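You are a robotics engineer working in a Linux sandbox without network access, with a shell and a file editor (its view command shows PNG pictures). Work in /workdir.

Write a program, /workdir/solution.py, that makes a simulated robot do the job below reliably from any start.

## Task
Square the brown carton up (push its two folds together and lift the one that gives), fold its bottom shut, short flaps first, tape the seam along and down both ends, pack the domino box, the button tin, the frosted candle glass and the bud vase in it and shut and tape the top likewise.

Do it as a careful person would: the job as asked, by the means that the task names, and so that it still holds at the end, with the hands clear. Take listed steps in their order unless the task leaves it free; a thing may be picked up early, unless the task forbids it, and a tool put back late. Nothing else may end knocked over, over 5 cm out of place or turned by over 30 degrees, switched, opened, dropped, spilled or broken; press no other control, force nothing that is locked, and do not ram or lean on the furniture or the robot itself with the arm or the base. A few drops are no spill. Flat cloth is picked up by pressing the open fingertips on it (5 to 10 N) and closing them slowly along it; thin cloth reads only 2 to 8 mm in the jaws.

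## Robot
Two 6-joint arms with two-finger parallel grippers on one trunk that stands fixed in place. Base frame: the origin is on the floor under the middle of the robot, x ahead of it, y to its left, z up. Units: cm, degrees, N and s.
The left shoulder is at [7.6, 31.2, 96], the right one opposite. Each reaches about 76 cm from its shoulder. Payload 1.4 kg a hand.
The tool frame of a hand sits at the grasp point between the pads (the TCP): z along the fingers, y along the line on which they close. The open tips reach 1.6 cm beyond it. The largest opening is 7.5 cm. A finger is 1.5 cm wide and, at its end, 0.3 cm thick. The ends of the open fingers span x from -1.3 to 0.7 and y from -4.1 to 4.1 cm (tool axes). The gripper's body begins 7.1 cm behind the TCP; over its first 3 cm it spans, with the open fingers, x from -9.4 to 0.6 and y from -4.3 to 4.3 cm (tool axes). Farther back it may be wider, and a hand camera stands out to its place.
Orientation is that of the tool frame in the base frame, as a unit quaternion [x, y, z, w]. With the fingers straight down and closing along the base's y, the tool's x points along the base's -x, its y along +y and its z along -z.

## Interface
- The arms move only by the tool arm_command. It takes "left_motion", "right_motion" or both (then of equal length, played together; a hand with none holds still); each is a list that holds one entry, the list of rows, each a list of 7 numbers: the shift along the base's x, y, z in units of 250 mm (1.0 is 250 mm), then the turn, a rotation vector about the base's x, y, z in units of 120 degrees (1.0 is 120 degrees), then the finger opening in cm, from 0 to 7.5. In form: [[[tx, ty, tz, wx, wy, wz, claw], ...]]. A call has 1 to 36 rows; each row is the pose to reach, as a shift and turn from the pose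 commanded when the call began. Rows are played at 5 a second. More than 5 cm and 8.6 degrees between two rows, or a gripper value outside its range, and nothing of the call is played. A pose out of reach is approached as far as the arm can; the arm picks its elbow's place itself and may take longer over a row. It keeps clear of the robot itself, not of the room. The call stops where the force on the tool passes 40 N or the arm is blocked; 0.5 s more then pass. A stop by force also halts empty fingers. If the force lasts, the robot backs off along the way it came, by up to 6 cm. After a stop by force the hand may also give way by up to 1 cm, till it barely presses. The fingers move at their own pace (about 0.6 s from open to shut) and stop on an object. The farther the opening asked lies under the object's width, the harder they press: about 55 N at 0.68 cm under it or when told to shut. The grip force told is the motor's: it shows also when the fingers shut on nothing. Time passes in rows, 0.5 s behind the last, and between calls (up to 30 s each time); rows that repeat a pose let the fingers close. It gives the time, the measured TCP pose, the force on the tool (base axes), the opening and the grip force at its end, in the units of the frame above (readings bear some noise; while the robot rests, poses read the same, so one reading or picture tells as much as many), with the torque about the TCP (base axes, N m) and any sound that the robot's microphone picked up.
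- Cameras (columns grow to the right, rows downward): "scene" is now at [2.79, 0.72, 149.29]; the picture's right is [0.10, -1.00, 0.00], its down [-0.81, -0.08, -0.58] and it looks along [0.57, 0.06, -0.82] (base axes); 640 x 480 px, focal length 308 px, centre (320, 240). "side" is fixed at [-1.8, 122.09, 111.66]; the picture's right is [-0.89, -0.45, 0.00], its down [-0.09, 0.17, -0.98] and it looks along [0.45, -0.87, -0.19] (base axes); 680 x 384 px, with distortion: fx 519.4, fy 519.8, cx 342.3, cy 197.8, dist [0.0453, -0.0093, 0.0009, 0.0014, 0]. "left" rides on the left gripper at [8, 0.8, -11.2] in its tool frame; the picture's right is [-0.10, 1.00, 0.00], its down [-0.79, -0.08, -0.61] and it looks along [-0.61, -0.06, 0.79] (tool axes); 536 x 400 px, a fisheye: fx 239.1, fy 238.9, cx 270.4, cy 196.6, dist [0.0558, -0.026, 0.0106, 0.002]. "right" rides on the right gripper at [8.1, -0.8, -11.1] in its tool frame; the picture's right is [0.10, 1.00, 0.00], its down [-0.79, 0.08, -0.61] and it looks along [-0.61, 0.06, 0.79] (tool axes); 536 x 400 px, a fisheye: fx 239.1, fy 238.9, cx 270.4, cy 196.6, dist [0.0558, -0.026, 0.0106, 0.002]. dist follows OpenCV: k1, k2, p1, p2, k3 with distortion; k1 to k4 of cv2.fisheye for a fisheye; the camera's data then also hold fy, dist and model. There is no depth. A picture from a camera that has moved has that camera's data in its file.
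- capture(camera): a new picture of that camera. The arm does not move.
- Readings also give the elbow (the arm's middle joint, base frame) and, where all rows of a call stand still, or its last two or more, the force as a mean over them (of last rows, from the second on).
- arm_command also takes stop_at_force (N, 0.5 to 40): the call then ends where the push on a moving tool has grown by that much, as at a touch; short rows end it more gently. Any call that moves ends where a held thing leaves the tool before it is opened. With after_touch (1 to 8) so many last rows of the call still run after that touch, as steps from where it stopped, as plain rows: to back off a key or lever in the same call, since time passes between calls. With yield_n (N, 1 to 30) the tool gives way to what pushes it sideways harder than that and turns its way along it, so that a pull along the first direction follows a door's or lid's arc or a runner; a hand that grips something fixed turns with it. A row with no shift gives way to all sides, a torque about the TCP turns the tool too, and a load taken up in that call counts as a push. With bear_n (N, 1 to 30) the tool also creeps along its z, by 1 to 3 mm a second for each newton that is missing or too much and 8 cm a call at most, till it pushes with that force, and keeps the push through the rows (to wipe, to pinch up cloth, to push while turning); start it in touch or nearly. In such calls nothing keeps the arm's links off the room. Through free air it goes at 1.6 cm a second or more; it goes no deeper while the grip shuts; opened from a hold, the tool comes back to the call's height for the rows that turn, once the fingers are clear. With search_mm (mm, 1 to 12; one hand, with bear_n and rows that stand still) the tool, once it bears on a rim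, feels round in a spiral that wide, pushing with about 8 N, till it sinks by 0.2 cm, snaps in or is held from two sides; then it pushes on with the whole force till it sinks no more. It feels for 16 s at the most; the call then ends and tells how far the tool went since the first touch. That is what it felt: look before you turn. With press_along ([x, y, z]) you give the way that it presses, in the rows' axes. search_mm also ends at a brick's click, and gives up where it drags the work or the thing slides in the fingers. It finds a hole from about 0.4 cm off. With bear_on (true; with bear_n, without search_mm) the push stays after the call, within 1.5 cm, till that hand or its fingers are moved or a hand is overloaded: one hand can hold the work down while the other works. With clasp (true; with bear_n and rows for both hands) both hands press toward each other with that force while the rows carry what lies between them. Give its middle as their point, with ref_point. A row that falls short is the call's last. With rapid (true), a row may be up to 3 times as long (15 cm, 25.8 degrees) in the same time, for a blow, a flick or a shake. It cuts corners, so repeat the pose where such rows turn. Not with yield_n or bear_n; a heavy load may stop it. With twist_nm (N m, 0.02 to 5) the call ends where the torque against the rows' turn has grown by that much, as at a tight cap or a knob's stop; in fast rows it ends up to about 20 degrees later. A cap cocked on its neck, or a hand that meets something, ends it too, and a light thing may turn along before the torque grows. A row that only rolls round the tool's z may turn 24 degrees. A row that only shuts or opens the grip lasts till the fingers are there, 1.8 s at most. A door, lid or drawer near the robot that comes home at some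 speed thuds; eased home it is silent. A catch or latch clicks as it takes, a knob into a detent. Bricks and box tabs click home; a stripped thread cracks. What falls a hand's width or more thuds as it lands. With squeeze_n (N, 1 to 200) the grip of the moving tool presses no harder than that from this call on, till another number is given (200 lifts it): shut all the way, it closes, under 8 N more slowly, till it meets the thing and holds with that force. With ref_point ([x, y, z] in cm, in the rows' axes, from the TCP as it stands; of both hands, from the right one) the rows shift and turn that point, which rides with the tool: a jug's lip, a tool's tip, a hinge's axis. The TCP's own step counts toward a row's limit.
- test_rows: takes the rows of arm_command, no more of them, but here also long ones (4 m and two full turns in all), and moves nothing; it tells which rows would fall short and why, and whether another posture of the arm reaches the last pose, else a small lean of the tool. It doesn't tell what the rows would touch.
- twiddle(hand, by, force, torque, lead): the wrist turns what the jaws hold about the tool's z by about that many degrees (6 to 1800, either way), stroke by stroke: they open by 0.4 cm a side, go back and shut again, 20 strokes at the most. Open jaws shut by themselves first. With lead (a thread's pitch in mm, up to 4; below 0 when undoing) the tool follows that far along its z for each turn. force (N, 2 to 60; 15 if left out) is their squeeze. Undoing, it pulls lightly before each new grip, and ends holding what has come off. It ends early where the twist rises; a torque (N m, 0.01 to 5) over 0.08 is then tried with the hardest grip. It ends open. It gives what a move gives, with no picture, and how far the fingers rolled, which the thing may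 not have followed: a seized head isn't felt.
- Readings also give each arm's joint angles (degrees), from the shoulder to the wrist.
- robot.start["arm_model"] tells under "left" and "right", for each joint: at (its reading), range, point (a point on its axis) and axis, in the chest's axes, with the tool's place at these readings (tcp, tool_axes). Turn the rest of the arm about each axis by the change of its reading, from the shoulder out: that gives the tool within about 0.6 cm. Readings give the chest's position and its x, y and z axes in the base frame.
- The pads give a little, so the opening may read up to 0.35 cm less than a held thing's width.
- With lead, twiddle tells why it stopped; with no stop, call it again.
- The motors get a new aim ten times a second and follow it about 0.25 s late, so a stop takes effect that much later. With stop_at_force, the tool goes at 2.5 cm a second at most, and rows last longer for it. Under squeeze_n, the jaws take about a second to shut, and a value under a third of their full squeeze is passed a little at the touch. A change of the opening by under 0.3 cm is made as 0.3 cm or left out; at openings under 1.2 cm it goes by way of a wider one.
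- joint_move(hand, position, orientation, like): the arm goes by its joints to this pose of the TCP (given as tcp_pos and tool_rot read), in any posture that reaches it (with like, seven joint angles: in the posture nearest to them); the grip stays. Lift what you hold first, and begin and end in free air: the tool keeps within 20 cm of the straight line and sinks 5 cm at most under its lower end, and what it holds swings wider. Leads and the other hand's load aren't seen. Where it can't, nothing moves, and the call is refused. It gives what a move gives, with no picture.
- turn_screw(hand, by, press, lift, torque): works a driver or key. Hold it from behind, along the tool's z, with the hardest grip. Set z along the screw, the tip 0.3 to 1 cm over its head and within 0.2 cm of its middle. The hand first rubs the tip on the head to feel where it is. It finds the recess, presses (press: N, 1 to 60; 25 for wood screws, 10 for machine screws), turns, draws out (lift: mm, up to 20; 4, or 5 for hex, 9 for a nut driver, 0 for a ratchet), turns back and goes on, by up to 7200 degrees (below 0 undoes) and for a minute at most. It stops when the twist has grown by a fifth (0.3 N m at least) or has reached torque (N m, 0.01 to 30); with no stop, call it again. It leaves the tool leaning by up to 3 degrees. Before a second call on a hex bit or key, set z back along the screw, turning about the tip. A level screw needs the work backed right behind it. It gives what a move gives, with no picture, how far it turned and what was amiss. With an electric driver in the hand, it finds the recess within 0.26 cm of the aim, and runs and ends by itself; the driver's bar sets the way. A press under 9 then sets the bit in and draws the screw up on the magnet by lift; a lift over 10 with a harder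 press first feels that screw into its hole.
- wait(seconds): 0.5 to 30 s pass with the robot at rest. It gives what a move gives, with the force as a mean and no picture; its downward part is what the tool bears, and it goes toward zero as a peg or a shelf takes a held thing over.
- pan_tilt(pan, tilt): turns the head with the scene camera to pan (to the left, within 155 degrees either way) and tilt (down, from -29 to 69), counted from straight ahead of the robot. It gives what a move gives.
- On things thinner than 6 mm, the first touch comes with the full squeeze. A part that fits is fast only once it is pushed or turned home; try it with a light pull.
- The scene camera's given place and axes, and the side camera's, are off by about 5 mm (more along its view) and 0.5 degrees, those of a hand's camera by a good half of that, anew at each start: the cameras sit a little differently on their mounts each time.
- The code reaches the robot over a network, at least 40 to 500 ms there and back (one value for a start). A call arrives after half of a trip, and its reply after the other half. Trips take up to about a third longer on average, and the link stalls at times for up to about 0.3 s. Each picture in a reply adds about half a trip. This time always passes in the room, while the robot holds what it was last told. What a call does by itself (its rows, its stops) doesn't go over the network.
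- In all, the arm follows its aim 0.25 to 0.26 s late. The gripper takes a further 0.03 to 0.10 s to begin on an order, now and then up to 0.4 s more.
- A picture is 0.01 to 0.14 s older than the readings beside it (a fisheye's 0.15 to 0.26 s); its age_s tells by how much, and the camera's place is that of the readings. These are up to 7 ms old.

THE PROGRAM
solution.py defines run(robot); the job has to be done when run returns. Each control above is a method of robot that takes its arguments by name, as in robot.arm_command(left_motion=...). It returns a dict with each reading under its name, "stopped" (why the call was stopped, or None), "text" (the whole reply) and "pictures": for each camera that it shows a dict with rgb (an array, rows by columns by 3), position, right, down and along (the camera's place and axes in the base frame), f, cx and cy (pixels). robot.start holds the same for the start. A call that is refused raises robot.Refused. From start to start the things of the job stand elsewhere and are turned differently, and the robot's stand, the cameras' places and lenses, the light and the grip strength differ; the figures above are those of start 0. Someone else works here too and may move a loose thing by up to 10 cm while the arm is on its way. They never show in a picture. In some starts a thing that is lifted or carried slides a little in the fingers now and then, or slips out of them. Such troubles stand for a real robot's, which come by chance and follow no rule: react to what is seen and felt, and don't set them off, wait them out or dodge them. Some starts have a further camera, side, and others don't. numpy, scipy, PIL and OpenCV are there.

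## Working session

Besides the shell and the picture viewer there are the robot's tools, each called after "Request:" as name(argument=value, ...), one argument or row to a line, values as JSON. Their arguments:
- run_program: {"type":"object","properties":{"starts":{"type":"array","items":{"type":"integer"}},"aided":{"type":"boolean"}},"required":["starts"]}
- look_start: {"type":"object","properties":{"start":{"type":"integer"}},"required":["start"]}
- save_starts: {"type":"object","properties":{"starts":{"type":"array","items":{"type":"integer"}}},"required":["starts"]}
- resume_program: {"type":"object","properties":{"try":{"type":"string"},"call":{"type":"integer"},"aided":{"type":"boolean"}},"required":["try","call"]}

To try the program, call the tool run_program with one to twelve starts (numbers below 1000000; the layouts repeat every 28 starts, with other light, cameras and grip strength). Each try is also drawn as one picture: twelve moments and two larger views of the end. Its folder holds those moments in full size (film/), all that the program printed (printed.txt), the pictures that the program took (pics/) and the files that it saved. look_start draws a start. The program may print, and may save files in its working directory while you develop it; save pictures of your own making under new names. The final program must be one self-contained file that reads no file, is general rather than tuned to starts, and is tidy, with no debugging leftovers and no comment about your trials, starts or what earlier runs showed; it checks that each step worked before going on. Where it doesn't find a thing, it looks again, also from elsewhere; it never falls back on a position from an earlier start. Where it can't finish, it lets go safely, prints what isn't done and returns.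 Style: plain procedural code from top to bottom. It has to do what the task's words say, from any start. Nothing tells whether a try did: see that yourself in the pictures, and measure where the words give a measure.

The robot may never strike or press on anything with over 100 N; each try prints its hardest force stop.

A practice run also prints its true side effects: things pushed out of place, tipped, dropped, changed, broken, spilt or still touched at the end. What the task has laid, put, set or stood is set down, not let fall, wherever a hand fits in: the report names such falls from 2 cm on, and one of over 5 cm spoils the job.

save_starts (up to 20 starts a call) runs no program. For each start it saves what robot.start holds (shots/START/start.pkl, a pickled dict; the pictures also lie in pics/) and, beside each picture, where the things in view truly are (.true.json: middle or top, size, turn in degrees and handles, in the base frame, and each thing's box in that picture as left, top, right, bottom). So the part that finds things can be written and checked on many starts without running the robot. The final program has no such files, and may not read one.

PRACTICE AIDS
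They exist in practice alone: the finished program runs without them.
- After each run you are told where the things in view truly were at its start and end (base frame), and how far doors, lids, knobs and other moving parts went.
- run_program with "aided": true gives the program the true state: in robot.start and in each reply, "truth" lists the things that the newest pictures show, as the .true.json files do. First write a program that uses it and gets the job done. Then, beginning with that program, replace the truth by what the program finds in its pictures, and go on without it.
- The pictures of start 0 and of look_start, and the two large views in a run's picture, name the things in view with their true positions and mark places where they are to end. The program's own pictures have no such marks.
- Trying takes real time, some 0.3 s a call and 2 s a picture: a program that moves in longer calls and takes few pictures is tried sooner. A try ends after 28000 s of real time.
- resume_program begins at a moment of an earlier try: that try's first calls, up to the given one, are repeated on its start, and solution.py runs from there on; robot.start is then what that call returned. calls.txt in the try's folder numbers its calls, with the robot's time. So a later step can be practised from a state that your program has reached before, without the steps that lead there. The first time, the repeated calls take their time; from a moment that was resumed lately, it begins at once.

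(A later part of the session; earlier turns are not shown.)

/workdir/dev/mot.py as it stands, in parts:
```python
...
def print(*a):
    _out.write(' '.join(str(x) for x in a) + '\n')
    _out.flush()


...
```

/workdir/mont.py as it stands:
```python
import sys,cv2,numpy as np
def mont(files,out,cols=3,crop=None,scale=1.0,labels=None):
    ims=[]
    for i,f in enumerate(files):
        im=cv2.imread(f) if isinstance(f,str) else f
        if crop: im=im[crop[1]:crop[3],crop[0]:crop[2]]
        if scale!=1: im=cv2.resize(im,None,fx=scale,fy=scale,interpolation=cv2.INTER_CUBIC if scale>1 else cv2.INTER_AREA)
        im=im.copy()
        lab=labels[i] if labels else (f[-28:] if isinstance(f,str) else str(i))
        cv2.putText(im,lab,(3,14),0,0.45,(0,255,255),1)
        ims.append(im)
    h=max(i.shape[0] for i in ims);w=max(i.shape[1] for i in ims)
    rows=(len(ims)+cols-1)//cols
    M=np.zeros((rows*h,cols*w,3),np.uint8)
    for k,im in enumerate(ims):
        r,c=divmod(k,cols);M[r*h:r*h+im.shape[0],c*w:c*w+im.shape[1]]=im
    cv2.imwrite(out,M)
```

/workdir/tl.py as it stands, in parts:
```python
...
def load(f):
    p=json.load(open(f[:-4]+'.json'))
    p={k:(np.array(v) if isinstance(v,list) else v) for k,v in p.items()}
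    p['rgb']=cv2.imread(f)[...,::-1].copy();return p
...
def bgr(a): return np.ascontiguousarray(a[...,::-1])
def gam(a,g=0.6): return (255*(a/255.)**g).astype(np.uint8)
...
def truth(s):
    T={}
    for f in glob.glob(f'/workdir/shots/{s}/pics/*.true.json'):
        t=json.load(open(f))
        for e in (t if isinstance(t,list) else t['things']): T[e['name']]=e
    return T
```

```bash
cd /workdir; cat dev/kin.py dev/mot.py
```

```text
import numpy as np, cv2
from scipy.spatial.transform import Rotation as Rot

X, Y, Z = np.eye(3)
SIDE = {'left': 1.0, 'right': -1.0}
DOWN = np.diag([-1.0, 1.0, -1.0])


def vec(*a):
    return np.array(a, float)


def unit(v):
    return np.asarray(v, float) / np.linalg.norm(v)


def rot(axis, deg):
    return Rot.from_rotvec(unit(axis) * deg, degrees=True).as_matrix()


def rotvec(R):
    return Rot.from_matrix(R).as_rotvec(degrees=True)


def frame(z, x):
    """Tool axes with the fingers along z and the camera side as near to x as may be."""
    z = unit(z)
    x = unit(np.asarray(x, float) - z * np.dot(x, z))
    return np.column_stack([x, np.cross(z, x), z])


LOW = vec(-148, -88, 2, -88, 2, -118)
HIGH = vec(173, 118, 175, 88, 178, 118)


def joints_for(hand, p, R):
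    """The six joint angles of a pose, and the degrees left to the nearest joint's end (below 0: out of reach)."""
    s = SIDE[hand]
    w = p - 16.63 * R[:, 2] - 4.4 * R[:, 0] - vec(6, 30 * s, 96)
    pan = np.degrees(np.arctan2(w[1], w[0]))
    A = rot(Z, -pan) @ R
    pitch = np.arctan2(A[0, 2], A[2, 2]) % (2 * np.pi)
    lean = np.degrees(np.arcsin(np.clip(A[1, 2], -1, 1)))
    u, v = np.hypot(w[0], w[1]) - 2 - 7.4 * np.sin(pitch), w[2] - 7.4 * np.cos(pitch)
    c = (u * u + v * v - 26.4 ** 2 - 25.224 ** 2) / (2 * 26.4 * 25.224)
    bend = np.arccos(np.clip(c, -1, 1))
    q2 = np.degrees(np.arctan2(u, v) - np.arctan2(25.224 * np.sin(bend), 26.4 + 25.224 * np.cos(bend)))
    q4 = np.degrees(bend) + 13.76
    B = (rot(Y, np.degrees(pitch)) @ rot(X, -lean)).T @ A
    roll = np.degrees(np.arctan2(B[1, 0], B[0, 0]))
    q = vec(-s * pan, q2, q4, np.degrees(pitch) - q2 - q4, 90 + s * lean, -s * roll)
    room = min((q - LOW).min(), (HIGH - q).min(), np.degrees(bend) - 10 if c < 1 else -10 - 100 * (c - 1))
    return q, room


def chain(hand, q):
    """The tool's place and axes at these joint angles, with each joint's axis and a point on it."""
    s = SIDE[hand]
    p, R = vec(6, 30 * s, 96), np.eye(3)
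    links = [(vec(0, 0, 0), -s * Z, 0), (vec(2, 0, 0), Y, 0), (vec(0, 0, 26.4), Y, 90), (vec(24.5, 0, 6), Y, 90),
             (vec(0, 0, -7.4), s * X, 90), (vec(0, 0, 0), s * Z, 0)]
    points, axes = [], []
    for (shift, axis, zero), angle in zip(links, q):
        p = p + R @ shift
        points.append(p)
        axes.append(R @ axis)
        R = R @ rot(axis, angle - zero)
    return p + R @ vec(-4.4, 0, -16.63), R @ DOWN, np.array(points), np.array(axes)


STIFF = vec(80, 80, 80, 10, 10, 10)


def loaded(hand, p, R, push, at=(0, 0, 1.3), twist=(0, 0, 0)):
    """The pose to ask for so that the soft arm rests at p, R while it pushes with this force at a point of the tool."""
    q = joints_for(hand, p, R)[0]
    _, _, points, axes = chain(hand, q)
    torque = np.cross(axes, (p + R @ np.asarray(at, float) - points) / 100) @ np.asarray(push, float) + axes @ np.asarray(twist, float)
    return chain(hand, q + np.degrees(torque / STIFF))[:2]


def hand_balls(hand, p, R, opening=0.0):
    """Balls (x, y, z, radius) that fill the fingers, the hand, its camera and the forearm."""
    balls = []
    for z, back, half in ((1.3, -0.7, 0.2), (0.2, -1.8, 0.35), (-1.2, -3.0, 0.55), (-2.8, -4.4, 0.75), (-4.4, -6.0, 0.95), (-6.0, -8.3, 1.15)):
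        for x in np.linspace(0.6 - half, back, int(2 - back / 1.3)):
            balls += [(x, s * (opening / 2 + half), z, half) for s in (1, -1)]
    balls += [(x, y, -8.0, 0.95) for x in np.linspace(-8.6, -0.2, 6) for y in np.linspace(-3.5, 3.5, 5)]
    balls += [(-4.4, 0, z, 3.0) for z in (-11, -13, -15, -17.5)] + [(-8.2, 0, -9.6, 1.5)]
    balls += [(x, 0.6 * SIDE[hand], -11.8, 0.6) for x in (0, 1.5, 3, 4.5, 6)] + [(8.4, 0.8 * SIDE[hand], -11.8, 1.7)]
    balls = np.array(balls)
    balls[:, :3] = p + balls[:, :3] @ R.T
    _, _, points, axes = chain(hand, joints_for(hand, p, R)[0])
    arm = [(*(points[4] + SIDE[hand] * d * axes[4]), 4.0) for d in (6.0, 8.0)]
    arm += [(*(points[3] + f * (points[2] - points[3])), 4.0) for f in np.linspace(0, 1, 7)]
    return np.vstack([balls, arm])


def gap_to_box(balls, middle, axes, half):
    """The least distance from the balls to a box (below 0 inside it)."""
    d = np.abs((balls[:, :3] - middle) @ axes) - half
    return (np.linalg.norm(np.maximum(d, 0), axis=1) + np.minimum(d.max(1), 0) - balls[:, 3]).min()
import json, pickle
G = {}


def begin(robot, resume=None):
    G['robot'] = robot
    G['last'] = robot.start
    G['aim'] = {h: list(pose(h)) + [min(7.5, max(0.0, robot.start[h + '_gripper_width']))] for h in SIDE}
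    G['n'] = 0
    G['truth'] = {}
    if resume:
        G['aim'] = {h: [np.array(a[0]), np.array(a[1]), a[2]] for h, a in resume['aim'].items()}
        G['n'] = resume['n']
        G['mem'] = resume.get('mem', {})
    note(robot.start)


def note(r):
    for t in r.get('truth') or []:
        G['truth'][t['name']] = t


def pose(hand):
    r = G['last']
    return vec(*r[hand + '_tcp_pos']), Rot.from_quat(r[hand + '_tool_rot']).as_matrix()


def force(hand):
    return vec(*G['last'][hand + '_force'])


def call(name, **kw):
    G['n'] += 1
    r = getattr(G['robot'], name)(**kw)
    note(r)
    if 'left_tcp_pos' in r:
        G['last'] = r
    return r


def keep():
    with open('rec.pkl', 'ab') as f:
        pickle.dump({'n': G['n'], 'aim': G['aim'], 'r': {k: v for k, v in G['last'].items() if k != 'pictures'}, 'truth': G['truth']}, f)
    with open('state_%d.json' % G['n'], 'w') as f:
        json.dump({'aim': {h: [a[0].tolist(), a[1].tolist(), a[2]] for h, a in G['aim'].items()}, 'n': G['n'], 'mem': G.get('mem', {})}, f)


def show(tag='', hands=SIDE):
    r = G['last']
    s = '#%d %s t=%.1f' % (G['n'], tag, r['time'])
    for h in hands:
        p, R = pose(h)
        s += ' | %s p%s e%s r%s F%s g%.2f/%.0f' % (h[0].upper(), p.round(1), (p - G['aim'][h][0]).round(1), rotvec(R @ G['aim'][h][1].T).round(0), force(h).round(0), r[h + '_gripper_width'], r[h + '_gripper_force'])
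    extra = [l for l in r['text'].split('\n') if not l.startswith(('left_', 'right_', 'time', 'chest', 'head', 'left joints', 'right joints', 'stop'))]
    print(s, (r['stopped'] or '')[:90], extra or '')


def move(left=None, right=None, speed=20.0, turn=40.0, **how):
    """Takes one or both hands through their waypoints (place, axes, opening), in step with each other."""
    ways = {h: (w if isinstance(w, list) else [w]) for h, w in (('left', left), ('right', right)) if w is not None}
    tracks = {h: [] for h in ways}
    at = {h: list(G['aim'][h]) for h in ways}
    for k in range(max(len(w) for w in ways.values())):
        to = {}
        for h, w in ways.items():
            point = list(w[min(k, len(w) - 1)]) + [None, None]
            to[h] = [at[h][i] if point[i] is None else point[i] for i in range(3)]
            to[h][0] = np.asarray(to[h][0], float)
        spin = {h: rotvec(to[h][1] @ at[h][1].T) for h in ways}
        n = max(max(np.linalg.norm(to[h][0] - at[h][0]) * 5 / speed, np.linalg.norm(spin[h]) * 5 / turn, 1) for h in ways)
        n = int(np.ceil(n - 1e-6))
        for h in ways:
            for f in np.arange(1, n + 1) / n:
                tracks[h].append([at[h][0] + f * (to[h][0] - at[h][0]), Rot.from_rotvec(f * spin[h], degrees=True).as_matrix() @ at[h][1], to[h][2]])
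        at = to
    count = len(next(iter(tracks.values())))
    for h in ways:
        for point in tracks[h]:
            q, room = joints_for(h, *point[:2])
            if room < 1:
                if G.get('warned') != G['n']: print('OUT OF REACH', h, round(room), q.round(0))
                G['warned'] = G['n']
                point[:2] = chain(h, np.clip(q, LOW + vec(1, 1, 24, 1, 1, 1), HIGH - 1))[:2]
    for first in range(0, count, 36):
        rows = {}
        for h in ways:
            p0, R0, _ = G['aim'][h]
            rows[h + '_motion'] = [[[*map(float, (p - p0) / 25), *map(float, rotvec(R @ R0.T) / 120), float(g)] for p, R, g in tracks[h][first:first + 36]]]
        r = call('arm_command', **rows, **how)
        for h in ways:
            G['aim'][h] = list(tracks[h][first:first + 36][-1])
            if r['stopped'] or h + ' hand out of reach' in r['text']:
                G['aim'][h][:2] = pose(h)
        keep()
        show(hands=ways)
        if r['stopped']:
            break
    return r


def snap(camera):
    r = call('capture', camera=camera)
    keep()
    return r['pictures'][camera]


def tell(*names):
    for n in sorted(G['truth']):
        t = G['truth'][n]
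        if any(k in n for k in names):
            print('   ', n.replace('brown carton', 'C'), *[('%s=%s' % (k[0], t[k])) for k in ('centre', 'top', 'yaw', 'tilt', 'now', 'axis') if k in t])


np.set_printoptions(suppress=True, linewidth=200)
_out = open('log.txt', 'w')


def print(*a):
    _out.write(' '.join(str(x) for x in a) + '\n')
    _out.flush()


def cframe():
    t = G['truth']['brown carton inside']
    a = rot(Z, t['yaw'] + 90)
    return vec(*t['top'][:2], 74) + 4.5 * a[:, 0], a


def angles():
    T = {t['name']: t for t in G['last'].get('truth') or []}
    f = lambda n: '%.0f' % T['brown carton ' + n]['now'] if 'brown carton ' + n in T else '-'
    w = [('%.1f' % (T[n]['now'] if 'back' not in n else 180 - T[n]['now'])) for n in T if 'wall' in n][:1]
    c = T.get('brown carton')
    i = T.get('brown carton inside')
    print('      wall', *w, 'bot FBLR', *[f(s + ' bottom flap') for s in ('front', 'back', 'left', 'right')], 'top', *[f(s + ' top flap') for s in ('front', 'back', 'left', 'right')],
          'C', *([c['centre'], c['yaw'], c['tilt']] if c else []), 'I', *([i['top'], i['yaw']] if i else []))


def felt(hand, at=(0, 0, 1.3)):
    """The force with which the hand pushes, from how far its joints stand off their aim."""
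    p, R = pose(hand)
    q = joints_for(hand, p, R)[0]
    _, _, points, axes = chain(hand, q)
    torque = STIFF * np.radians(joints_for(hand, *G['aim'][hand][:2])[0] - q)
    J = np.cross(axes, (p + R @ np.asarray(at, float) - points) / 100)
    w = vec(1, 1, 1, 4, 6, 6)
    F = np.linalg.lstsq(J * w[:, None], torque * w, rcond=None)[0]
    G['resid'] = torque - J @ F
    return F


def wall():
    for t in G['last'].get('truth') or []:
        if 'wall' in t['name']:
            return 180 - t['now'] if 'back' in t['name'] else t['now']


def true_things(skip=()):
    out = {}
    for n, t in G['truth'].items():
        if 'size' in t and 'carton' not in n and n not in skip:
            out[n] = (vec(*t['centre']), rot(Z, t['yaw']), vec(*t['size']) / 2)
    return out


def check(hand, p, R, g=0.0, skip=()):
    b = hand_balls(hand, p, R, g)
    gaps = {n: gap_to_box(b, *box) for n, box in true_things(skip).items()}
    n = min(gaps, key=gaps.get)
    room = joints_for(hand, p, R)[1]
    body = (np.maximum(b[:, 0] - 16.5, b[:, 2] - 91.5) - b[:, 3]).min()
    if gaps[n] < 1 or room < 3 or body < 0:
        print('CHECK', hand, n, round(gaps[n], 1), 'room', round(room), 'body', round(body, 1))


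def swing(hand, p, R, g=None, start=None):
    """Waypoints that take the hand to a pose by turning all joints evenly."""
    q0 = joints_for(hand, *(start or G['aim'][hand])[:2])[0]
    q1 = joints_for(hand, p, R)[0]
    n = int(np.abs(q1 - q0).max() / 12) + 1
    return [(*chain(hand, q0 + f * (q1 - q0))[:2], g) for f in np.arange(1, n + 1) / n]


def look_pose(hand, target, eye):
    """The pose with most room to spare in which the hand's camera is at eye and sees target above its fingers."""
    sight = unit(vec(-0.3, 0, 0.95))
    own = frame(sight, X)
    poses = []
    for roll in range(0, 360, 15):
        d = unit(np.asarray(target, float) - eye)
        R = rot(d, roll) @ frame(d, Z + 0.01 * X) @ own.T
        p = eye - R @ vec(8, 0.8 * SIDE[hand], -11.2)
        low = hand_balls(hand, p, R, 7.5)
        poses.append((min(joints_for(hand, p, R)[1], 25) + min((low[:, 2] - low[:, 3]).min() - 84, 0) * 5, roll, p, R))
    return max(poses, key=lambda e: e[0])[2:]


def either(hand, p, z, x):
    """Of the two rolls that close the fingers along the same line, the one with more room in the joints."""
    return max((frame(z, x), frame(z, -np.asarray(x, float))), key=lambda R: joints_for(hand, p, R)[1])


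def parts(*names):
    T = {t['name']: t for t in G['last'].get('truth') or []}
    print('      ', *['%s %s' % (n.replace('brown carton', '').strip() or 'C', t['centre']) for n, t in T.items() if 'centre' in t and any(k in n for k in names)])
```

```bash
cd /workdir; cat dev/st1.py dev/gun0.py dev/cam.py mk.sh vw.py tl.py; cat solution.py | tail -60
```

```text
def tipped(R, tip):
    return tip - 1.5 * R[:, 2]


def square():
    c, A = cframe()
    W = lambda x, y, z: c + A @ vec(x, y, z)
    RL = A @ rot(X, -28) @ DOWN
    RR = A @ rot(X, 28) @ DOWN
    TL = lambda y, z: tipped(RL, W(-1, y, z))
    TR = lambda y, z: tipped(RR, W(-1, y, z))
    check('left', TL(12.2, 0), RL); check('right', TR(-27.2, 0), RR)
    move(left=[(TL(12.2, 16), RL, 0), (TL(12.2, 2.5), RL, 0)], right=[(TR(-27.2, 16), RR, 0), (TR(-27.2, 2.5), RR, 0)])
    move(left=(TL(12.2, -1), RL, 0), right=(TR(-27.2, -1), RR, 0), speed=3)
    zl = pose('left')[0][2]
    move(left=(TL(10, -0.8), RL, 0), right=(TR(-25, -0.3), RR, 0), speed=3)
    pl, pr = pose('left')[0], pose('right')[0]
    pl[2] = zl
    for F, lift in ((20, 0), (25, 0), (25, 1.5), (25, 3), (25, 4)):
        r = move(left=(*loaded('left', pl, RL, A @ vec(0, -F, -3)), 0), right=(*loaded('right', pr + lift * Z, RR, A @ vec(0, F, 0)), 0), speed=8)
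        angles()
        if r['stopped'] or wall() > 5: break
    c, A = cframe()
    pl, pr = pose('left')[0], pose('right')[0]
    arc = lambda a, r=15: W(0, -11 - r * np.cos(np.radians(a)), r * np.sin(np.radians(a)))
    off = pr - arc(wall())
    pairs = ((20, 12), (30, 8), (40, 6), (55, 5), (70, 5), (80, 5))
    move(left=[(*loaded('left', pl, RL, -F * A[:, 1] - 2 * Z), 0) for a, F in pairs], right=[(*loaded('right', arc(a) + off, RR, F * unit(W(0, 11, 0) - arc(a))), 0) for a, F in pairs], speed=8)
    angles()
    move(right=[(*loaded('right', arc(86) + off, RR, A @ vec(0, 3, -8)), 0)], speed=8)
    move(left=(pl + A @ vec(0, 2, 1), RL, 0), speed=4)
    move(right=[(*loaded('right', arc(90) + off, RR, A @ vec(0, 3, -14)), 0)], left=(pl + A @ vec(0, 4, 13), RL, 0), speed=12); angles()


def lock(top=75):
    c, A = cframe()
    W = lambda x, y, z: c + A @ vec(x, y, z)
    z = A @ unit(vec(0.45, -0.7, -0.55))
    R = frame(z, np.cross(Z, z))
    tip = lambda a, r=5.0: tipped(R, W(-4.7 - r * np.cos(np.radians(a)) - 0.5 * np.sin(np.radians(a)), 10.65 - r * np.sin(np.radians(a)) + 0.6 * np.cos(np.radians(a)), 8.5))
    for a in (-25, top):
        check('left', tip(a), R)
    move(left=swing('left', tip(-35) + 6 * Z, R, 0))
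    move(left=(tip(-25), R, 0), speed=8); angles()
    for a0, a1 in ((-25, 30), (30, 60), (60, top)):
        move(left=[(*loaded('left', tip(a), R, 2 * A @ vec(np.sin(np.radians(a)), -np.cos(np.radians(a)), 0)), 0) for a in np.linspace(a0, a1, 4)], speed=5); angles(); print(felt('left').round(1))
    move(left=[(tip(a), R, 0) for a in np.linspace(top, -25, 6)], speed=8); angles()
    pr, RR = pose('right')
    move(right=(pr + vec(0, -3, 2), RR, 0), speed=3); angles()
GRIP = vec(-5.3, -1.72, -0.7)
ROLLER = vec(14.1, -5.1, 0)
BACK = DOWN @ rot(Z, 180)


def gun_pose(roller, a, theta):
    t = np.radians(theta)
    u = -np.cos(t) * a - np.sin(t) * Z
    v = -np.sin(t) * a + np.cos(t) * Z
    B = np.column_stack([u, v, np.cross(u, v)])
    return roller + B @ (GRIP - ROLLER), B @ BACK


def roller_now():
    p, R = pose('right')
    return p + R @ BACK.T @ (ROLLER - GRIP)


def settle(hand, p, R, g, n=2, speed=6):
    ap, aR = G['aim'][hand][:2]
    for _ in range(n):
        mp, mR = pose(hand)
        ap, aR = ap + 0.9 * (p - mp), Rot.from_rotvec(0.9 * rotvec(R @ mR.T), degrees=True).as_matrix() @ aR
        move(**{hand: (ap, aR, g)}, speed=speed)


def turn_gun():
    t = G['truth']['red tape gun']
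    B = rot(Z, t['yaw'])
    p = vec(*t['centre']) + B @ vec(-8.5, -1.72, -0.7)
    move(right=[(p + 12 * Z, B @ DOWN, 6), (p + 2 * Z, B @ DOWN, 6)])
    move(right=(p - 0.3 * Z, B @ DOWN, 6), speed=4)
    move(right=[(None, None, 0)] * 3)
    p2 = p + vec(1, -8, 0)
    R2 = rot(Z, 48) @ DOWN
    move(right=[(p + 4 * Z, None, 0), (p2 + 4 * Z, R2, 0), (p2 + 0.3 * Z, R2, 0)], speed=8, turn=30)
    move(right=[(None, None, 6)] * 3)
    move(right=(p2 + 12 * Z, R2, 6))
    tell('gun')


def take_gun():
    t = G['truth']['red tape gun']
    B = rot(Z, t['yaw'])
    p = vec(*t['centre']) + B @ GRIP
    move(right=[(p + 12 * Z, rot(Z, -90) @ B @ DOWN, 6), (p + 12 * Z, B @ BACK, 6), (p + 2 * Z, B @ BACK, 6)])
    settle('right', p + 1.5 * Z, B @ BACK, 6, 1)
    ap, aR, _ = G['aim']['right']
    move(right=(ap - 1.7 * Z, aR, 6), speed=3)
    move(right=[(None, None, 0)] * 4)
    tell('gun')
    move(right=(G['aim']['right'][0] + 14 * Z, None, 0), speed=8)
    tell('gun')


WEIGHT = 4.5
COM = BACK.T @ (vec(3.0, -0.5, 0) - GRIP)
AT = BACK.T @ (ROLLER - GRIP)


def gun_aim(roller, a, theta, push=(0, 0, 0)):
    p, R = gun_pose(roller, a, theta)
    up = WEIGHT * Z
    return (*loaded('right', p, R, vec(*push) + up, AT, np.cross(R @ (COM - AT) / 100, up)), 0)


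def project(pic, pts):
    """Pixels at which a picture shows these points."""
    d = np.asarray(pts, float) - pic['position']
    x, y, z = d @ np.asarray(pic['right']), d @ np.asarray(pic['down']), d @ np.asarray(pic['along'])
    if pic.get('model') == 'fisheye':
        r = np.hypot(x, y) + 1e-9
        a = np.arctan2(r, z)
        k = pic['dist']
        s = a * (1 + k[0] * a ** 2 + k[1] * a ** 4 + k[2] * a ** 6 + k[3] * a ** 8) / r
    else:
        s = 1 / np.maximum(z, 1e-3)
    return np.stack([pic['cx'] + pic['f'] * x * s, pic['cy'] + pic.get('fy', pic['f']) * y * s], -1)


def rays(pic, px):
    px = np.asarray(px, float)
    x, y = (px[..., 0] - pic['cx']) / pic['f'], (px[..., 1] - pic['cy']) / pic.get('fy', pic['f'])
    z = np.ones_like(x)
    if pic.get('model') == 'fisheye':
        r = np.hypot(x, y) + 1e-9
        a, k = r.copy(), pic['dist']
        for _ in range(8):
            a = r / (1 + k[0] * a ** 2 + k[1] * a ** 4 + k[2] * a ** 6 + k[3] * a ** 8)
        x, y, z = x * np.sin(a) / r, y * np.sin(a) / r, np.cos(a)
    d = x[..., None] * pic['right'] + y[..., None] * pic['down'] + z[..., None] * pic['along']
    return d / np.linalg.norm(d, axis=-1, keepdims=True)


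def on_level(pic, px, z):
    d = rays(pic, px)
    return pic['position'] + d * ((z - pic['position'][2]) / d[..., 2])[..., None]


def plane_view(pic, origin, u, v, us, vs, image=None):
    """The picture laid on a plane: columns run along u, rows along v."""
    pts = np.asarray(origin, float) + us[None, :, None] * np.asarray(u, float) + vs[:, None, None] * np.asarray(v, float)
    px = project(pic, pts).astype(np.float32)
    return cv2.remap(pic['rgb'] if image is None else image, px[..., 0], px[..., 1], cv2.INTER_LINEAR)
#!/bin/bash
# usage: mk.sh main.py [run_dir call]
cat dev/kin.py dev/mot.py $EXTRA > solution.py
if [ -n "$2" ]; then echo "RESUME = $(cat runs/$2*/state_$3.json)" >> solution.py; else echo "RESUME = None" >> solution.py; fi
cat $1 >> solution.py
import sys,subprocess
from tl import *
# vw.py N [cols] [cam]: the last N pictures of the last run
r=subprocess.check_output(['bash','/workdir/last.sh']).decode().strip().split('/')[-1][:3]
n=int(sys.argv[1]);cols=int(sys.argv[2]) if len(sys.argv)>2 else 2;cam=sys.argv[3] if len(sys.argv)>3 else ''
fs=pics(r,cam)[-n:]
mont([bgr(gam(load(f)['rgb'],0.7)) for f in fs],'v/a.png',cols,labels=[f.split('/')[-1] for f in fs])
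import json,glob,cv2,numpy as np,pickle
exec(open('/workdir/dev/kin.py').read());exec(open('/workdir/dev/cam.py').read())
from mont import mont
np.set_printoptions(suppress=True,linewidth=200,precision=2)
def load(f):
    p=json.load(open(f[:-4]+'.json'))
    p={k:(np.array(v) if isinstance(v,list) else v) for k,v in p.items()}
    p['rgb']=cv2.imread(f)[...,::-1].copy();return p
def pics(run,cam=''):
    return sorted(glob.glob(f'/workdir/runs/{run}*/pics/*{cam}.png'),key=lambda f:int(f.split('/')[-1].split('_')[0]))
def bgr(a): return np.ascontiguousarray(a[...,::-1])
def gam(a,g=0.6): return (255*(a/255.)**g).astype(np.uint8)
def pin(p,target,fov=30,n=400,up=Z):
    a=unit(np.asarray(target,float)-p['position']);u=unit(np.cross(a,up));v=np.cross(a,u)
    s=np.linspace(-1,1,n)*np.tan(np.radians(fov/2))
    return plane_view(p,p['position']+a,u,v,s,s)
def rec(run):
    f=open(glob.glob(f'/workdir/runs/{run}*/rec.pkl')[0],'rb');o=[]
    while 1:
        try:o.append(pickle.load(f))
        except EOFError: return o
def trace(run,a=0,b=999,names=('left wall',)):
    for e in rec(run):
        if a<=e['n']<=b:
            r=e['r'];T=e['truth'];c=T.get('brown carton',{})
            print(e['n'],r['time'],'L',r['left_tcp_pos'],r['left_force'],'R',r['right_tcp_pos'],r['right_force'],[T.get('brown carton '+n,{}).get('now') for n in names],c.get('centre'),c.get('yaw'),c.get('tilt'))
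def truth(s):
    T={}
    for f in glob.glob(f'/workdir/shots/{s}/pics/*.true.json'):
        t=json.load(open(f))
        for e in (t if isinstance(t,list) else t['things']): T[e['name']]=e
    return T

def parts(*names):
    T = {t['name']: t for t in G['last'].get('truth') or []}
    print('      ', *['%s %s' % (n.replace('brown carton', '').strip() or 'C', t['centre']) for n, t in T.items() if 'centre' in t and any(k in n for k in names)])
def tipped(R, tip):
    return tip - 1.5 * R[:, 2]


def square():
    c, A = cframe()
    W = lambda x, y, z: c + A @ vec(x, y, z)
    RL = A @ rot(X, -28) @ DOWN
    RR = A @ rot(X, 28) @ DOWN
    TL = lambda y, z: tipped(RL, W(-1, y, z))
    TR = lambda y, z: tipped(RR, W(-1, y, z))
    check('left', TL(12.2, 0), RL); check('right', TR(-27.2, 0), RR)
    move(left=[(TL(12.2, 16), RL, 0), (TL(12.2, 2.5), RL, 0)], right=[(TR(-27.2, 16), RR, 0), (TR(-27.2, 2.5), RR, 0)])
    move(left=(TL(12.2, -1), RL, 0), right=(TR(-27.2, -1), RR, 0), speed=3)
    zl = pose('left')[0][2]
    move(left=(TL(10, -0.8), RL, 0), right=(TR(-25, -0.3), RR, 0), speed=3)
    pl, pr = pose('left')[0], pose('right')[0]
    pl[2] = zl
    for F, lift in ((20, 0), (25, 0), (25, 1.5), (25, 3), (25, 4)):
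        r = move(left=(*loaded('left', pl, RL, A @ vec(0, -F, -3)), 0), right=(*loaded('right', pr + lift * Z, RR, A @ vec(0, F, 0)), 0), speed=8)
        angles()
        if r['stopped'] or wall() > 5: break
    c, A = cframe()
    pl, pr = pose('left')[0], pose('right')[0]
    arc = lambda a, r=15: W(0, -11 - r * np.cos(np.radians(a)), r * np.sin(np.radians(a)))
    off = pr - arc(wall())
    pairs = ((20, 12), (30, 8), (40, 6), (55, 5), (70, 5), (80, 5))
    move(left=[(*loaded('left', pl, RL, -F * A[:, 1] - 2 * Z), 0) for a, F in pairs], right=[(*loaded('right', arc(a) + off, RR, F * unit(W(0, 11, 0) - arc(a))), 0) for a, F in pairs], speed=8)
    angles()
    move(right=[(*loaded('right', arc(86) + off, RR, A @ vec(0, 3, -8)), 0)], speed=8)
    move(left=(pl + A @ vec(0, 2, 1), RL, 0), speed=4)
    move(right=[(*loaded('right', arc(90) + off, RR, A @ vec(0, 3, -14)), 0)], left=(pl + A @ vec(0, 4, 13), RL, 0), speed=12); angles()


def lock(top=75):
    c, A = cframe()
    W = lambda x, y, z: c + A @ vec(x, y, z)
    z = A @ unit(vec(0.45, -0.7, -0.55))
    R = frame(z, np.cross(Z, z))
    tip = lambda a, r=5.0: tipped(R, W(-4.7 - r * np.cos(np.radians(a)) - 0.5 * np.sin(np.radians(a)), 10.65 - r * np.sin(np.radians(a)) + 0.6 * np.cos(np.radians(a)), 8.5))
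    for a in (-25, top):
        check('left', tip(a), R)
    move(left=swing('left', tip(-35) + 6 * Z, R, 0))
    move(left=(tip(-25), R, 0), speed=8); angles()
    for a0, a1 in ((-25, 30), (30, 60), (60, top)):
        move(left=[(*loaded('left', tip(a), R, 2 * A @ vec(np.sin(np.radians(a)), -np.cos(np.radians(a)), 0)), 0) for a in np.linspace(a0, a1, 4)], speed=5); angles(); print(felt('left').round(1))
    move(left=[(tip(a), R, 0) for a in np.linspace(top, -25, 6)], speed=8); angles()
    pr, RR = pose('right')
    move(right=(pr + vec(0, -3, 2), RR, 0), speed=3); angles()
RESUME = None
def run(robot):
    begin(robot)
    snap('scene')
    square()
    lock(90)
    snap('scene'); angles()
```

View /workdir/start0/pics/000_scene.png

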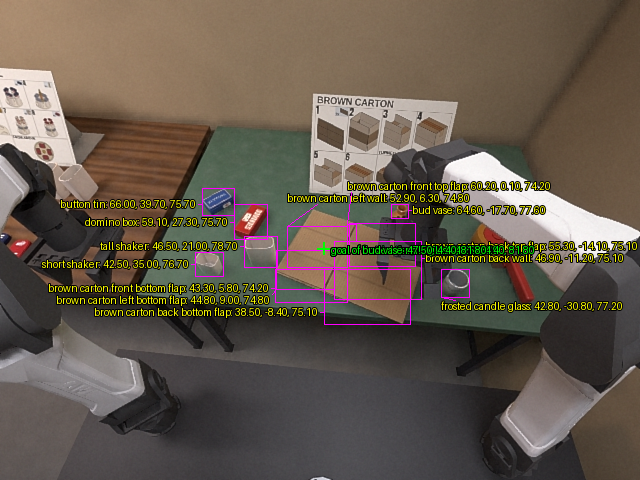

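```bash
cd /workdir; cat runs/012_start3/log.txt | cut -c1-260 | head -50; echo; cat runs/025_start2/log.txt | cut -c1-260 | head -24
```

```text
#2  t=1.7 | L p[36.  18.8 93.9] e[-0.5  0.7 -0.1] r[ 0.  0. -0.] F[-4.  2. -1.] g0.00/37  
#3  t=3.1 | L p[36.4 18.4 78.6] e[-0.1  0.3  0.6] r[ 0.  1. -0.] F[1. 1. 1.] g0.00/38  
#4  t=4.9 | L p[37.  18.2 75.6] e[0.5 0.1 0.9] r[-0. -1. -0.] F[0. 1. 5.] g0.00/38  
#5  t=7.1 | L p[34.9 11.5 75.7] e[0.4 1.  0.7] r[ 2. -2. -1.] F[-3.  4.  2.] g0.00/38  
#6  t=8.8 | L p[34.7 12.3 76.3] e[ 0.2 -0.2 -0.7] r[ 0. -0.  0.] F[ 4. -3. -2.] g0.00/38 | R p[ 33.8 -27.6  89.6] e[-0.7 -0.1 -0.4] r[-0.  1.  2.] F[-4.  1. -2.] g0.00/33  
VARIANT 28 28 0
CHECK left tall shaker 0.9 room 50
CHECK right red tape gun 0.1 room 57
#7  t=10.2 | L p[32.6 14.3 77.2] e[-0.4  0.6 -0.6] r[3. 2. 1.] F[ 4. -1. -2.] g0.00/37 | R p[ 34.2 -27.4  78.1] e[-0.2 -0.3  0.2] r[-2.  1. -1.] F[0. 2. 1.] g0.00/33  
#8  t=12.0 | L p[33.4 13.5 75.8] e[ 0.4 -0.1  1.4] r[-0. -0.  0.] F[-1.  3. 10.] g0.00/38 | R p[ 34.8 -27.2  75.3] e[ 0.4 -0.1  0.9] r[-1. -0. -0.] F[-1. -1.  5.] g0.00/33  
#9  t=13.4 | L p[33.4 13.2 75.8] e[0.3 1.8 1.3] r[1. 1. 1.] F[-0. 12. 16.] g0.00/38 | R p[ 34.9 -26.4  75.4] e[ 0.6 -1.4  0.3] r[-2. -1. -0.] F[ 3. -6.  6.] g0.00/33  
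heights 0.03 0.1 75.76 75.27
#10  t=14.4 | L p[33.7 12.9 76. ] e[ 0.1  1.3 -0.2] r[4. 1. 1.] F[-1.  3.  3.] g0.00/37 | R p[ 34.4 -25.1  76.1] e[ 0.1 -0.9 -0.1] r[-3. -1.  0.] F[-3. -0.  2.] g0.00/32  
#11  t=15.4 | L p[33.8 12.7 76.1] e[-0.3  3.5 -1.6] r[10.  1.  3.] F[-0.  9.  1.] g0.00/38 | R p[ 34.3 -24.9  76.1] e[ 0.7 -3.1 -1.2] r[-9. -3.  1.] F[-2. -7.  1.] g0.00/33  
#12  t=16.5 | L p[33.8 12.6 76.1] e[-0.5  5.6 -3.2] r[16.  2.  4.] F[-1. 16.  2.] g0.00/37 | R p[ 34.2 -24.7  76.1] e[ 1.3 -5.1 -2.6] r[-15.  -5.   2.] F[ -2. -14.   1.] g0.00/32  
#13  t=17.5 | L p[33.9 12.4 76.2] e[-0.5  7.  -4.4] r[20.  2.  6.] F[-1. 20.  0.] g0.00/37 | R p[ 34.1 -24.6  76.2] e[ 1.7 -6.5 -3.6] r[-19.  -7.   2.] F[ -3. -18.   2.] g0.00/33  
#14  t=18.4 | L p[33.9 12.5 76.2] e[-0.5  7.  -4.4] r[20.  2.  6.] F[-1. 20.  2.] g0.00/37 | R p[ 33.5 -24.6  76.7] e[ 1.  -6.4 -4.6] r[-19.  -5.   3.] F[  1. -19.  -2.] g0.00/32  
#15  t=19.2 | L p[34.1 12.4 76.2] e[-0.3  7.  -4.4] r[20.  1.  6.] F[-1. 20.  1.] g0.00/37 | R p[ 33.4 -24.4  78.7] e[ 0.8 -6.3 -4.1] r[-19.  -5.   2.] F[ -0. -18.   1.] g0.00/33  
      wall 11.6 bot FBLR - - 0 -0 top 0 0 0 0 C [33.3, 1.7, 74.2] -91.0 0 I [28.9, 1.7, 81.9] -91.0
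heights 0.42 3.42 [ -0. -23.  -2.] [ 0. 20.  3.]

CHECK left tall shaker 0.8 room 48 body 13.1
#2  t=3.8 | L p[45.5 13.9 78.4] e[-0.3  0.4  0.6] r[ 1.  0. -0.] F[0. 1. 0.] g0.00/38 | R p[ 42.8 -27.3  78.7] e[-0.2 -0.1  0.9] r[-1.  1. -1.] F[-0. -1.  1.] g0.00/38  
#3  t=5.6 | L p[46.3 13.7 75.6] e[0.5 0.2 1.3] r[ 0. -2. -0.] F[-1.  0.  4.] g0.00/38 | R p[ 43.5 -27.4  75.3] e[ 0.6 -0.2  1. ] r[-1. -1. -0.] F[-1. -0.  3.] g0.00/38  
#4  t=7.1 | L p[46.3 13.1 75.6] e[0.7 1.8 1.1] r[ 1. -1.  1.] F[-3.  4.  3.] g0.00/38 | R p[ 43.6 -26.5  75.4] e[ 0.5 -1.5  0.3] r[-2. -1. -0.] F[ 4. -5.  2.] g0.00/38  
#5  t=8.7 | L p[46.1 11.8 75.8] e[ 1.7  6.8 -2.5] r[16. -3.  4.] F[-5. 16.  3.] g0.00/37 | R p[ 43.3 -25.4  75.8] e[ 0.6 -6.9 -2.9] r[-18.  -3.  -1.] F[ -6. -15.   1.] g0.00/37  
      wall 2.0 bot FBLR 0 0 0 -0 top 0 0 0 - C [45.9, 0.6, 74.3] -94.0 0 I [41.5, 1.0, 82.0] -94.0
#6  t=9.7 | L p[46.  11.7 75.8] e[ 2.4  8.6 -3.6] r[20. -5.  5.] F[-5. 21.  2.] g0.00/37 | R p[ 43.4 -25.3  75.8] e[ 1.  -8.5 -3.9] r[-22.  -4.  -1.] F[ -5. -18.   1.] g0.00/37  
      wall 2.0 bot FBLR 0 0 0 -0 top 0 0 0 - C [45.9, 0.6, 74.3] -94.0 0 I [41.5, 1.0, 82.0] -94.0
#7  t=10.5 | L p[45.9 11.7 75.8] e[ 2.3  8.6 -3.6] r[20. -4.  5.] F[-4. 21.  1.] g0.00/38 | R p[ 43.3 -25.2  76.1] e[ 0.9 -8.5 -5.2] r[-22.  -3.  -1.] F[ -2. -20.  -2.] g0.00/37  
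      wall 2.0 bot FBLR 0 0 0 -0 top 0 0 -0 - C [45.8, 0.6, 74.3] -94.0 1 I [41.4, 1.0, 82.1] -94.0
#8  t=11.3 | L p[45.9 11.7 75.8] e[ 2.3  8.6 -3.6] r[20. -4.  5.] F[-4. 20.  2.] g0.00/37 | R p[ 43.  -25.2  77.4] e[ 0.7 -8.4 -5.3] r[-22.  -3.  -1.] F[ -1. -20.  -1.] g0.00/38  
      wall 2.0 bot FBLR 0 0 0 -0 top 1 0 -0 - C [45.7, 0.7, 74.7] -95.0 3 I [41.4, 1.4, 82.4] -95.0
#9  t=12.2 | L p[45.9 11.7 75.8] e[ 2.3  8.6 -3.6] r[20. -4.  5.] F[-3. 21.  2.] g0.00/38 | R p[ 43.  -25.1  78.6] e[ 0.6 -8.3 -5.1] r[-21.  -2.  -1.] F[ -1. -20.  -0.] g0.00/37  
      wall 2.0 bot FBLR 0 0 0 -0 top 1 0 -0 - C [45.7, 0.7, 75.1] -95.0 5 I [41.4, 1.7, 82.8] -95.0
#10  t=15.8 | L p[46.1 12.4 75.7] e[ 0.7  2.7 -0.3] r[ 4. -1.  2.] F[-1.  8.  3.] g0.00/37 | R p[ 43.9 -20.6  92.2] e[-0.1 -9.2 -0.5] r[-16.  -0.  -2.] F[ -5. -24.   8.] g0.00/37  
      wall 2.0 bot FBLR 0 0 0 -0 top 1 0 -0 - C [46.0, 2.0, 79.1] -94.0 26 I [41.7, 5.7, 86.0] -94.0
#11  t=17.0 | R p[ 43.8 -20.7  91.3] e[-0.1 -9.5  0.6] r[-17.  -1.  -1.] F[ -6. -24.   9.] g0.00/37  
#12  t=19.0 | L p[46.4 15.5 75.7] e[ 0.3  1.8 -1.1] r[3. 0. 1.] F[1. 4. 0.] g0.00/37  
#13  t=20.9 | L p[47.  20.5 85.8] e[ 0.8  4.8 -3.1] r[10. -0.  1.] F[ 1. 10. -3.] g0.00/38 | R p[ 43.5 -16.2  88.6] e[-0.1 -5.   0. ] r[-9.  0. -1.] F[ -2. -12.   2.] g0.00/37  
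      wall 2.0 bot FBLR 0 0 0 -0 top 0 0 -0 - C [46.5, 9.3, 84.9] -96.0 5 I [42.4, 10.4, 92.8] -96.0
CHECK left tall shaker 4.9 room -40 body 5.8
CHECK left tall shaker 5.4 room -13 body 6.4
OUT OF REACH left 0 [  -9.   13.  125.   29.   42. -118.]
#14  t=27.1 | L p[37.4 26.9 86.3] e[-0.1  0.1 -0.5] r[0. 2. 0.] F[ 3.  1. -1.] g0.00/38  ['heard: thud']
```

```bash
cd /workdir; python -c "
from tl import *
T=truth(2)
for k,v in T.items(): print({a:b for a,b in v.items() if a!='box'})
"
```

```text
{'name': 'brown carton', 'centre': [45.9, 0.6, 74.2], 'size': [22.0, 10.1, 0.4], 'yaw': -94.0, 'tilt': 0, 'foot_top_z': [74.0, 74.3]}
{'name': 'domino box', 'centre': [76.9, 38.0, 75.7], 'size': [11.0, 5.0, 3.4], 'yaw': -177.0, 'tilt': 0, 'foot_top_z': [74.0, 77.4]}
{'name': 'brown carton inside', 'top': [41.4, 0.9, 81.8], 'size': [20.8, 13.8], 'yaw': -94.0}
{'name': 'button tin', 'centre': [66.2, 24.9, 75.7], 'size': [8.5, 5.2, 3.4], 'yaw': 152.0, 'tilt': 0, 'foot_top_z': [74.0, 77.4]}
{'name': 'frosted candle glass', 'centre': [71.4, -9.8, 77.2], 'size': [5.4, 5.3, 6.4], 'yaw': 155.0, 'tilt': 0, 'foot_top_z': [74.0, 80.4]}
{'name': 'bud vase', 'centre': [73.3, -26.9, 77.6], 'size': [4.8, 4.7, 7.2], 'yaw': -66.0, 'tilt': 0, 'foot_top_z': [74.0, 81.2]}
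{'name': 'brown carton back bottom flap', 'centre': [35.9, -13.7, 75.1], 'handles': [[32.6, -17.1, 75.1]], 'moves': 'turns', 'axis': [-0.07, -1.0, 0.0], 'pivot': [39.7, -14.0, 75.1], 'now': 0.0, 'shut_open': [90.0, 0.0]}
{'name': 'brown carton right bottom flap', 'centre': [36.0, -17.3, 74.4], 'handles': [[33.2, -14.6, 74.4]], 'moves': 'turns', 'axis': [0.07, 1.0, -0.03], 'pivot': [39.8, -17.5, 74.4], 'now': -0.0, 'shut_open': [90.0, 0.0]}
{'name': 'brown carton back wall', 'centre': [44.7, -14.4, 75.1], 'moves': 'turns', 'axis': [-1.0, 0.07, 0.0], 'pivot': [43.9, -25.4, 74.9], 'now': 178.0, 'shut_open': [90.0, 0.0]}
{'name': 'short shaker', 'centre': [42.5, 40.0, 76.7], 'size': [6.0, 3.9, 5.5], 'yaw': -101.0, 'tilt': 0, 'foot_top_z': [74.0, 79.5]}
{'name': 'brown carton front bottom flap', 'centre': [37.0, 1.2, 74.2], 'handles': [[34.3, 5.0, 74.2]], 'moves': 'turns', 'axis': [0.07, 1.0, 0.0], 'pivot': [40.8, 0.9, 74.2], 'now': 0.0, 'shut_open': [90.0, 0.0]}
{'name': 'brown carton left bottom flap', 'centre': [37.6, 4.7, 74.8], 'handles': [[34.5, 2.5, 74.9]], 'moves': 'turns', 'axis': [-0.07, -1.0, 0.03], 'pivot': [41.5, 4.4, 74.8], 'now': 0.0, 'shut_open': [90.0, 0.0]}
{'name': 'brown carton back top flap', 'centre': [53.6, -15.0, 75.1], 'handles': [[56.6, -15.3, 75.1]], 'moves': 'turns', 'axis': [0.07, 1.0, 0.0], 'pivot': [49.8, -14.8, 75.1], 'now': 0.0, 'shut_open': [90.0, 0.0]}
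{'name': 'brown carton left wall', 'centre': [46.1, 4.1, 74.8], 'moves': 'turns', 'axis': [-1.0, 0.07, 0.0], 'pivot': [45.6, -3.4, 74.9], 'now': 2.0, 'shut_open': [90.0, 0.0]}
{'name': 'tall shaker', 'centre': [46.5, 26.0, 78.7], 'size': [7.6, 3.9, 9.5], 'yaw': -81.0, 'tilt': 0, 'foot_top_z': [74.0, 83.5]}
{'name': 'brown carton front top flap', 'centre': [54.7, -0.1, 74.2], 'handles': [[57.7, -0.3, 74.2]], 'moves': 'turns', 'axis': [-0.07, -1.0, 0.0], 'pivot': [50.9, 0.2, 74.2], 'now': 0.0, 'shut_open': [90.0, 0.0]}
```

```bash
cd /workdir; for r in 003 004 005 006 007 008 009 010 011 012 013 014 015 022 023; do echo -n "$r: "; ls runs/$r*/pics/*.png 2>/dev/null | xargs -n1 basename | tr '\n' ' '; echo; done | cut -c1-330; cat last.sh; cat mont.py
```

```text
003: 000_left.png 000_right.png 000_scene.png 000_side.png 002_left.png 004_left.png 008_right.png 010_right.png 012_right.png 015_right.png 
004: 000_left.png 000_right.png 000_scene.png 000_side.png 
005: 000_left.png 000_right.png 000_scene.png 000_side.png 003_right.png 007_right.png 010_right.png 014_right.png 017_right.png 021_right.png 024_right.png 028_right.png 031_right.png 035_right.png 039_left.png 041_left.png 
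006: 000_left.png 000_right.png 000_scene.png 000_side.png 011_scene.png 017_scene.png 020_scene.png 024_scene.png 028_scene.png 031_scene.png 032_side.png 034_scene.png 037_scene.png 
007: 000_left.png 000_right.png 000_scene.png 000_side.png 004_scene.png 018_scene.png 019_side.png 020_left.png 021_right.png 
008: 000_left.png 000_right.png 000_scene.png 000_side.png 005_scene.png 017_scene.png 018_left.png 019_right.png 
009: 000_left.png 000_right.png 000_scene.png 000_side.png 001_scene.png 011_left.png 012_right.png 015_scene.png 024_left.png 025_right.png 029_scene.png 038_left.png 039_right.png 043_scene.png 053_left.png 054_right.png 057_scene.png 066_left.png 067_right.png 071_scene.png 081_left.png 082_right.png 085_scene.png 
010: 000_left.png 000_right.png 000_scene.png 000_side.png 005_left.png 009_left.png 012_left.png 016_left.png 020_left.png 024_scene.png 026_scene.png 
011: 000_left.png 000_right.png 000_scene.png 000_side.png 001_scene.png 013_scene.png 025_scene.png 037_scene.png 049_scene.png 061_scene.png 073_scene.png 
012: 000_left.png 000_right.png 000_scene.png 000_side.png 001_scene.png 019_scene.png 
013: 020_scene.png 030_scene.png 031_side.png 039_scene.png 
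014: 021_scene.png 058_scene.png 059_side.png 
015: 060_side.png 068_scene.png 090_scene.png 
022: 061_side.png 065_scene.png 070_scene.png 071_side.png 073_scene.png 074_side.png 076_scene.png 077_side.png 082_scene.png 083_side.png 
023: 073_scene.png 074_left.png 086_left.png 092_left.png 093_scene.png 
ls -d /workdir/runs/* | sort | tail -1
import sys,cv2,numpy as np
def mont(files,out,cols=3,crop=None,scale=1.0,labels=None):
    ims=[]
    for i,f in enumerate(files):
        im=cv2.imread(f) if isinstance(f,str) else f
        if crop: im=im[crop[1]:crop[3],crop[0]:crop[2]]
        if scale!=1: im=cv2.resize(im,None,fx=scale,fy=scale,interpolation=cv2.INTER_CUBIC if scale>1 else cv2.INTER_AREA)
        im=im.copy()
        lab=labels[i] if labels else (f[-28:] if isinstance(f,str) else str(i))
        cv2.putText(im,lab,(3,14),0,0.45,(0,255,255),1)
        ims.append(im)
    h=max(i.shape[0] for i in ims);w=max(i.shape[1] for i in ims)
    rows=(len(ims)+cols-1)//cols
    M=np.zeros((rows*h,cols*w,3),np.uint8)
    for k,im in enumerate(ims):
        r,c=divmod(k,cols);M[r*h:r*h+im.shape[0],c*w:c*w+im.shape[1]]=im
    cv2.imwrite(out,M)
```

```bash
cd /workdir; python - <<'E'
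from tl import *
ims=[]
for f in ['003_start3/pics/002_left.png','003_start3/pics/004_left.png','023_start3/pics/092_left.png','023_start3/pics/074_left.png']:
    ims.append(bgr(gam(load('runs/'+f)['rgb'],0.7)))
mont(ims,'v/a.png',2)
E
```

```text
(no output)
```

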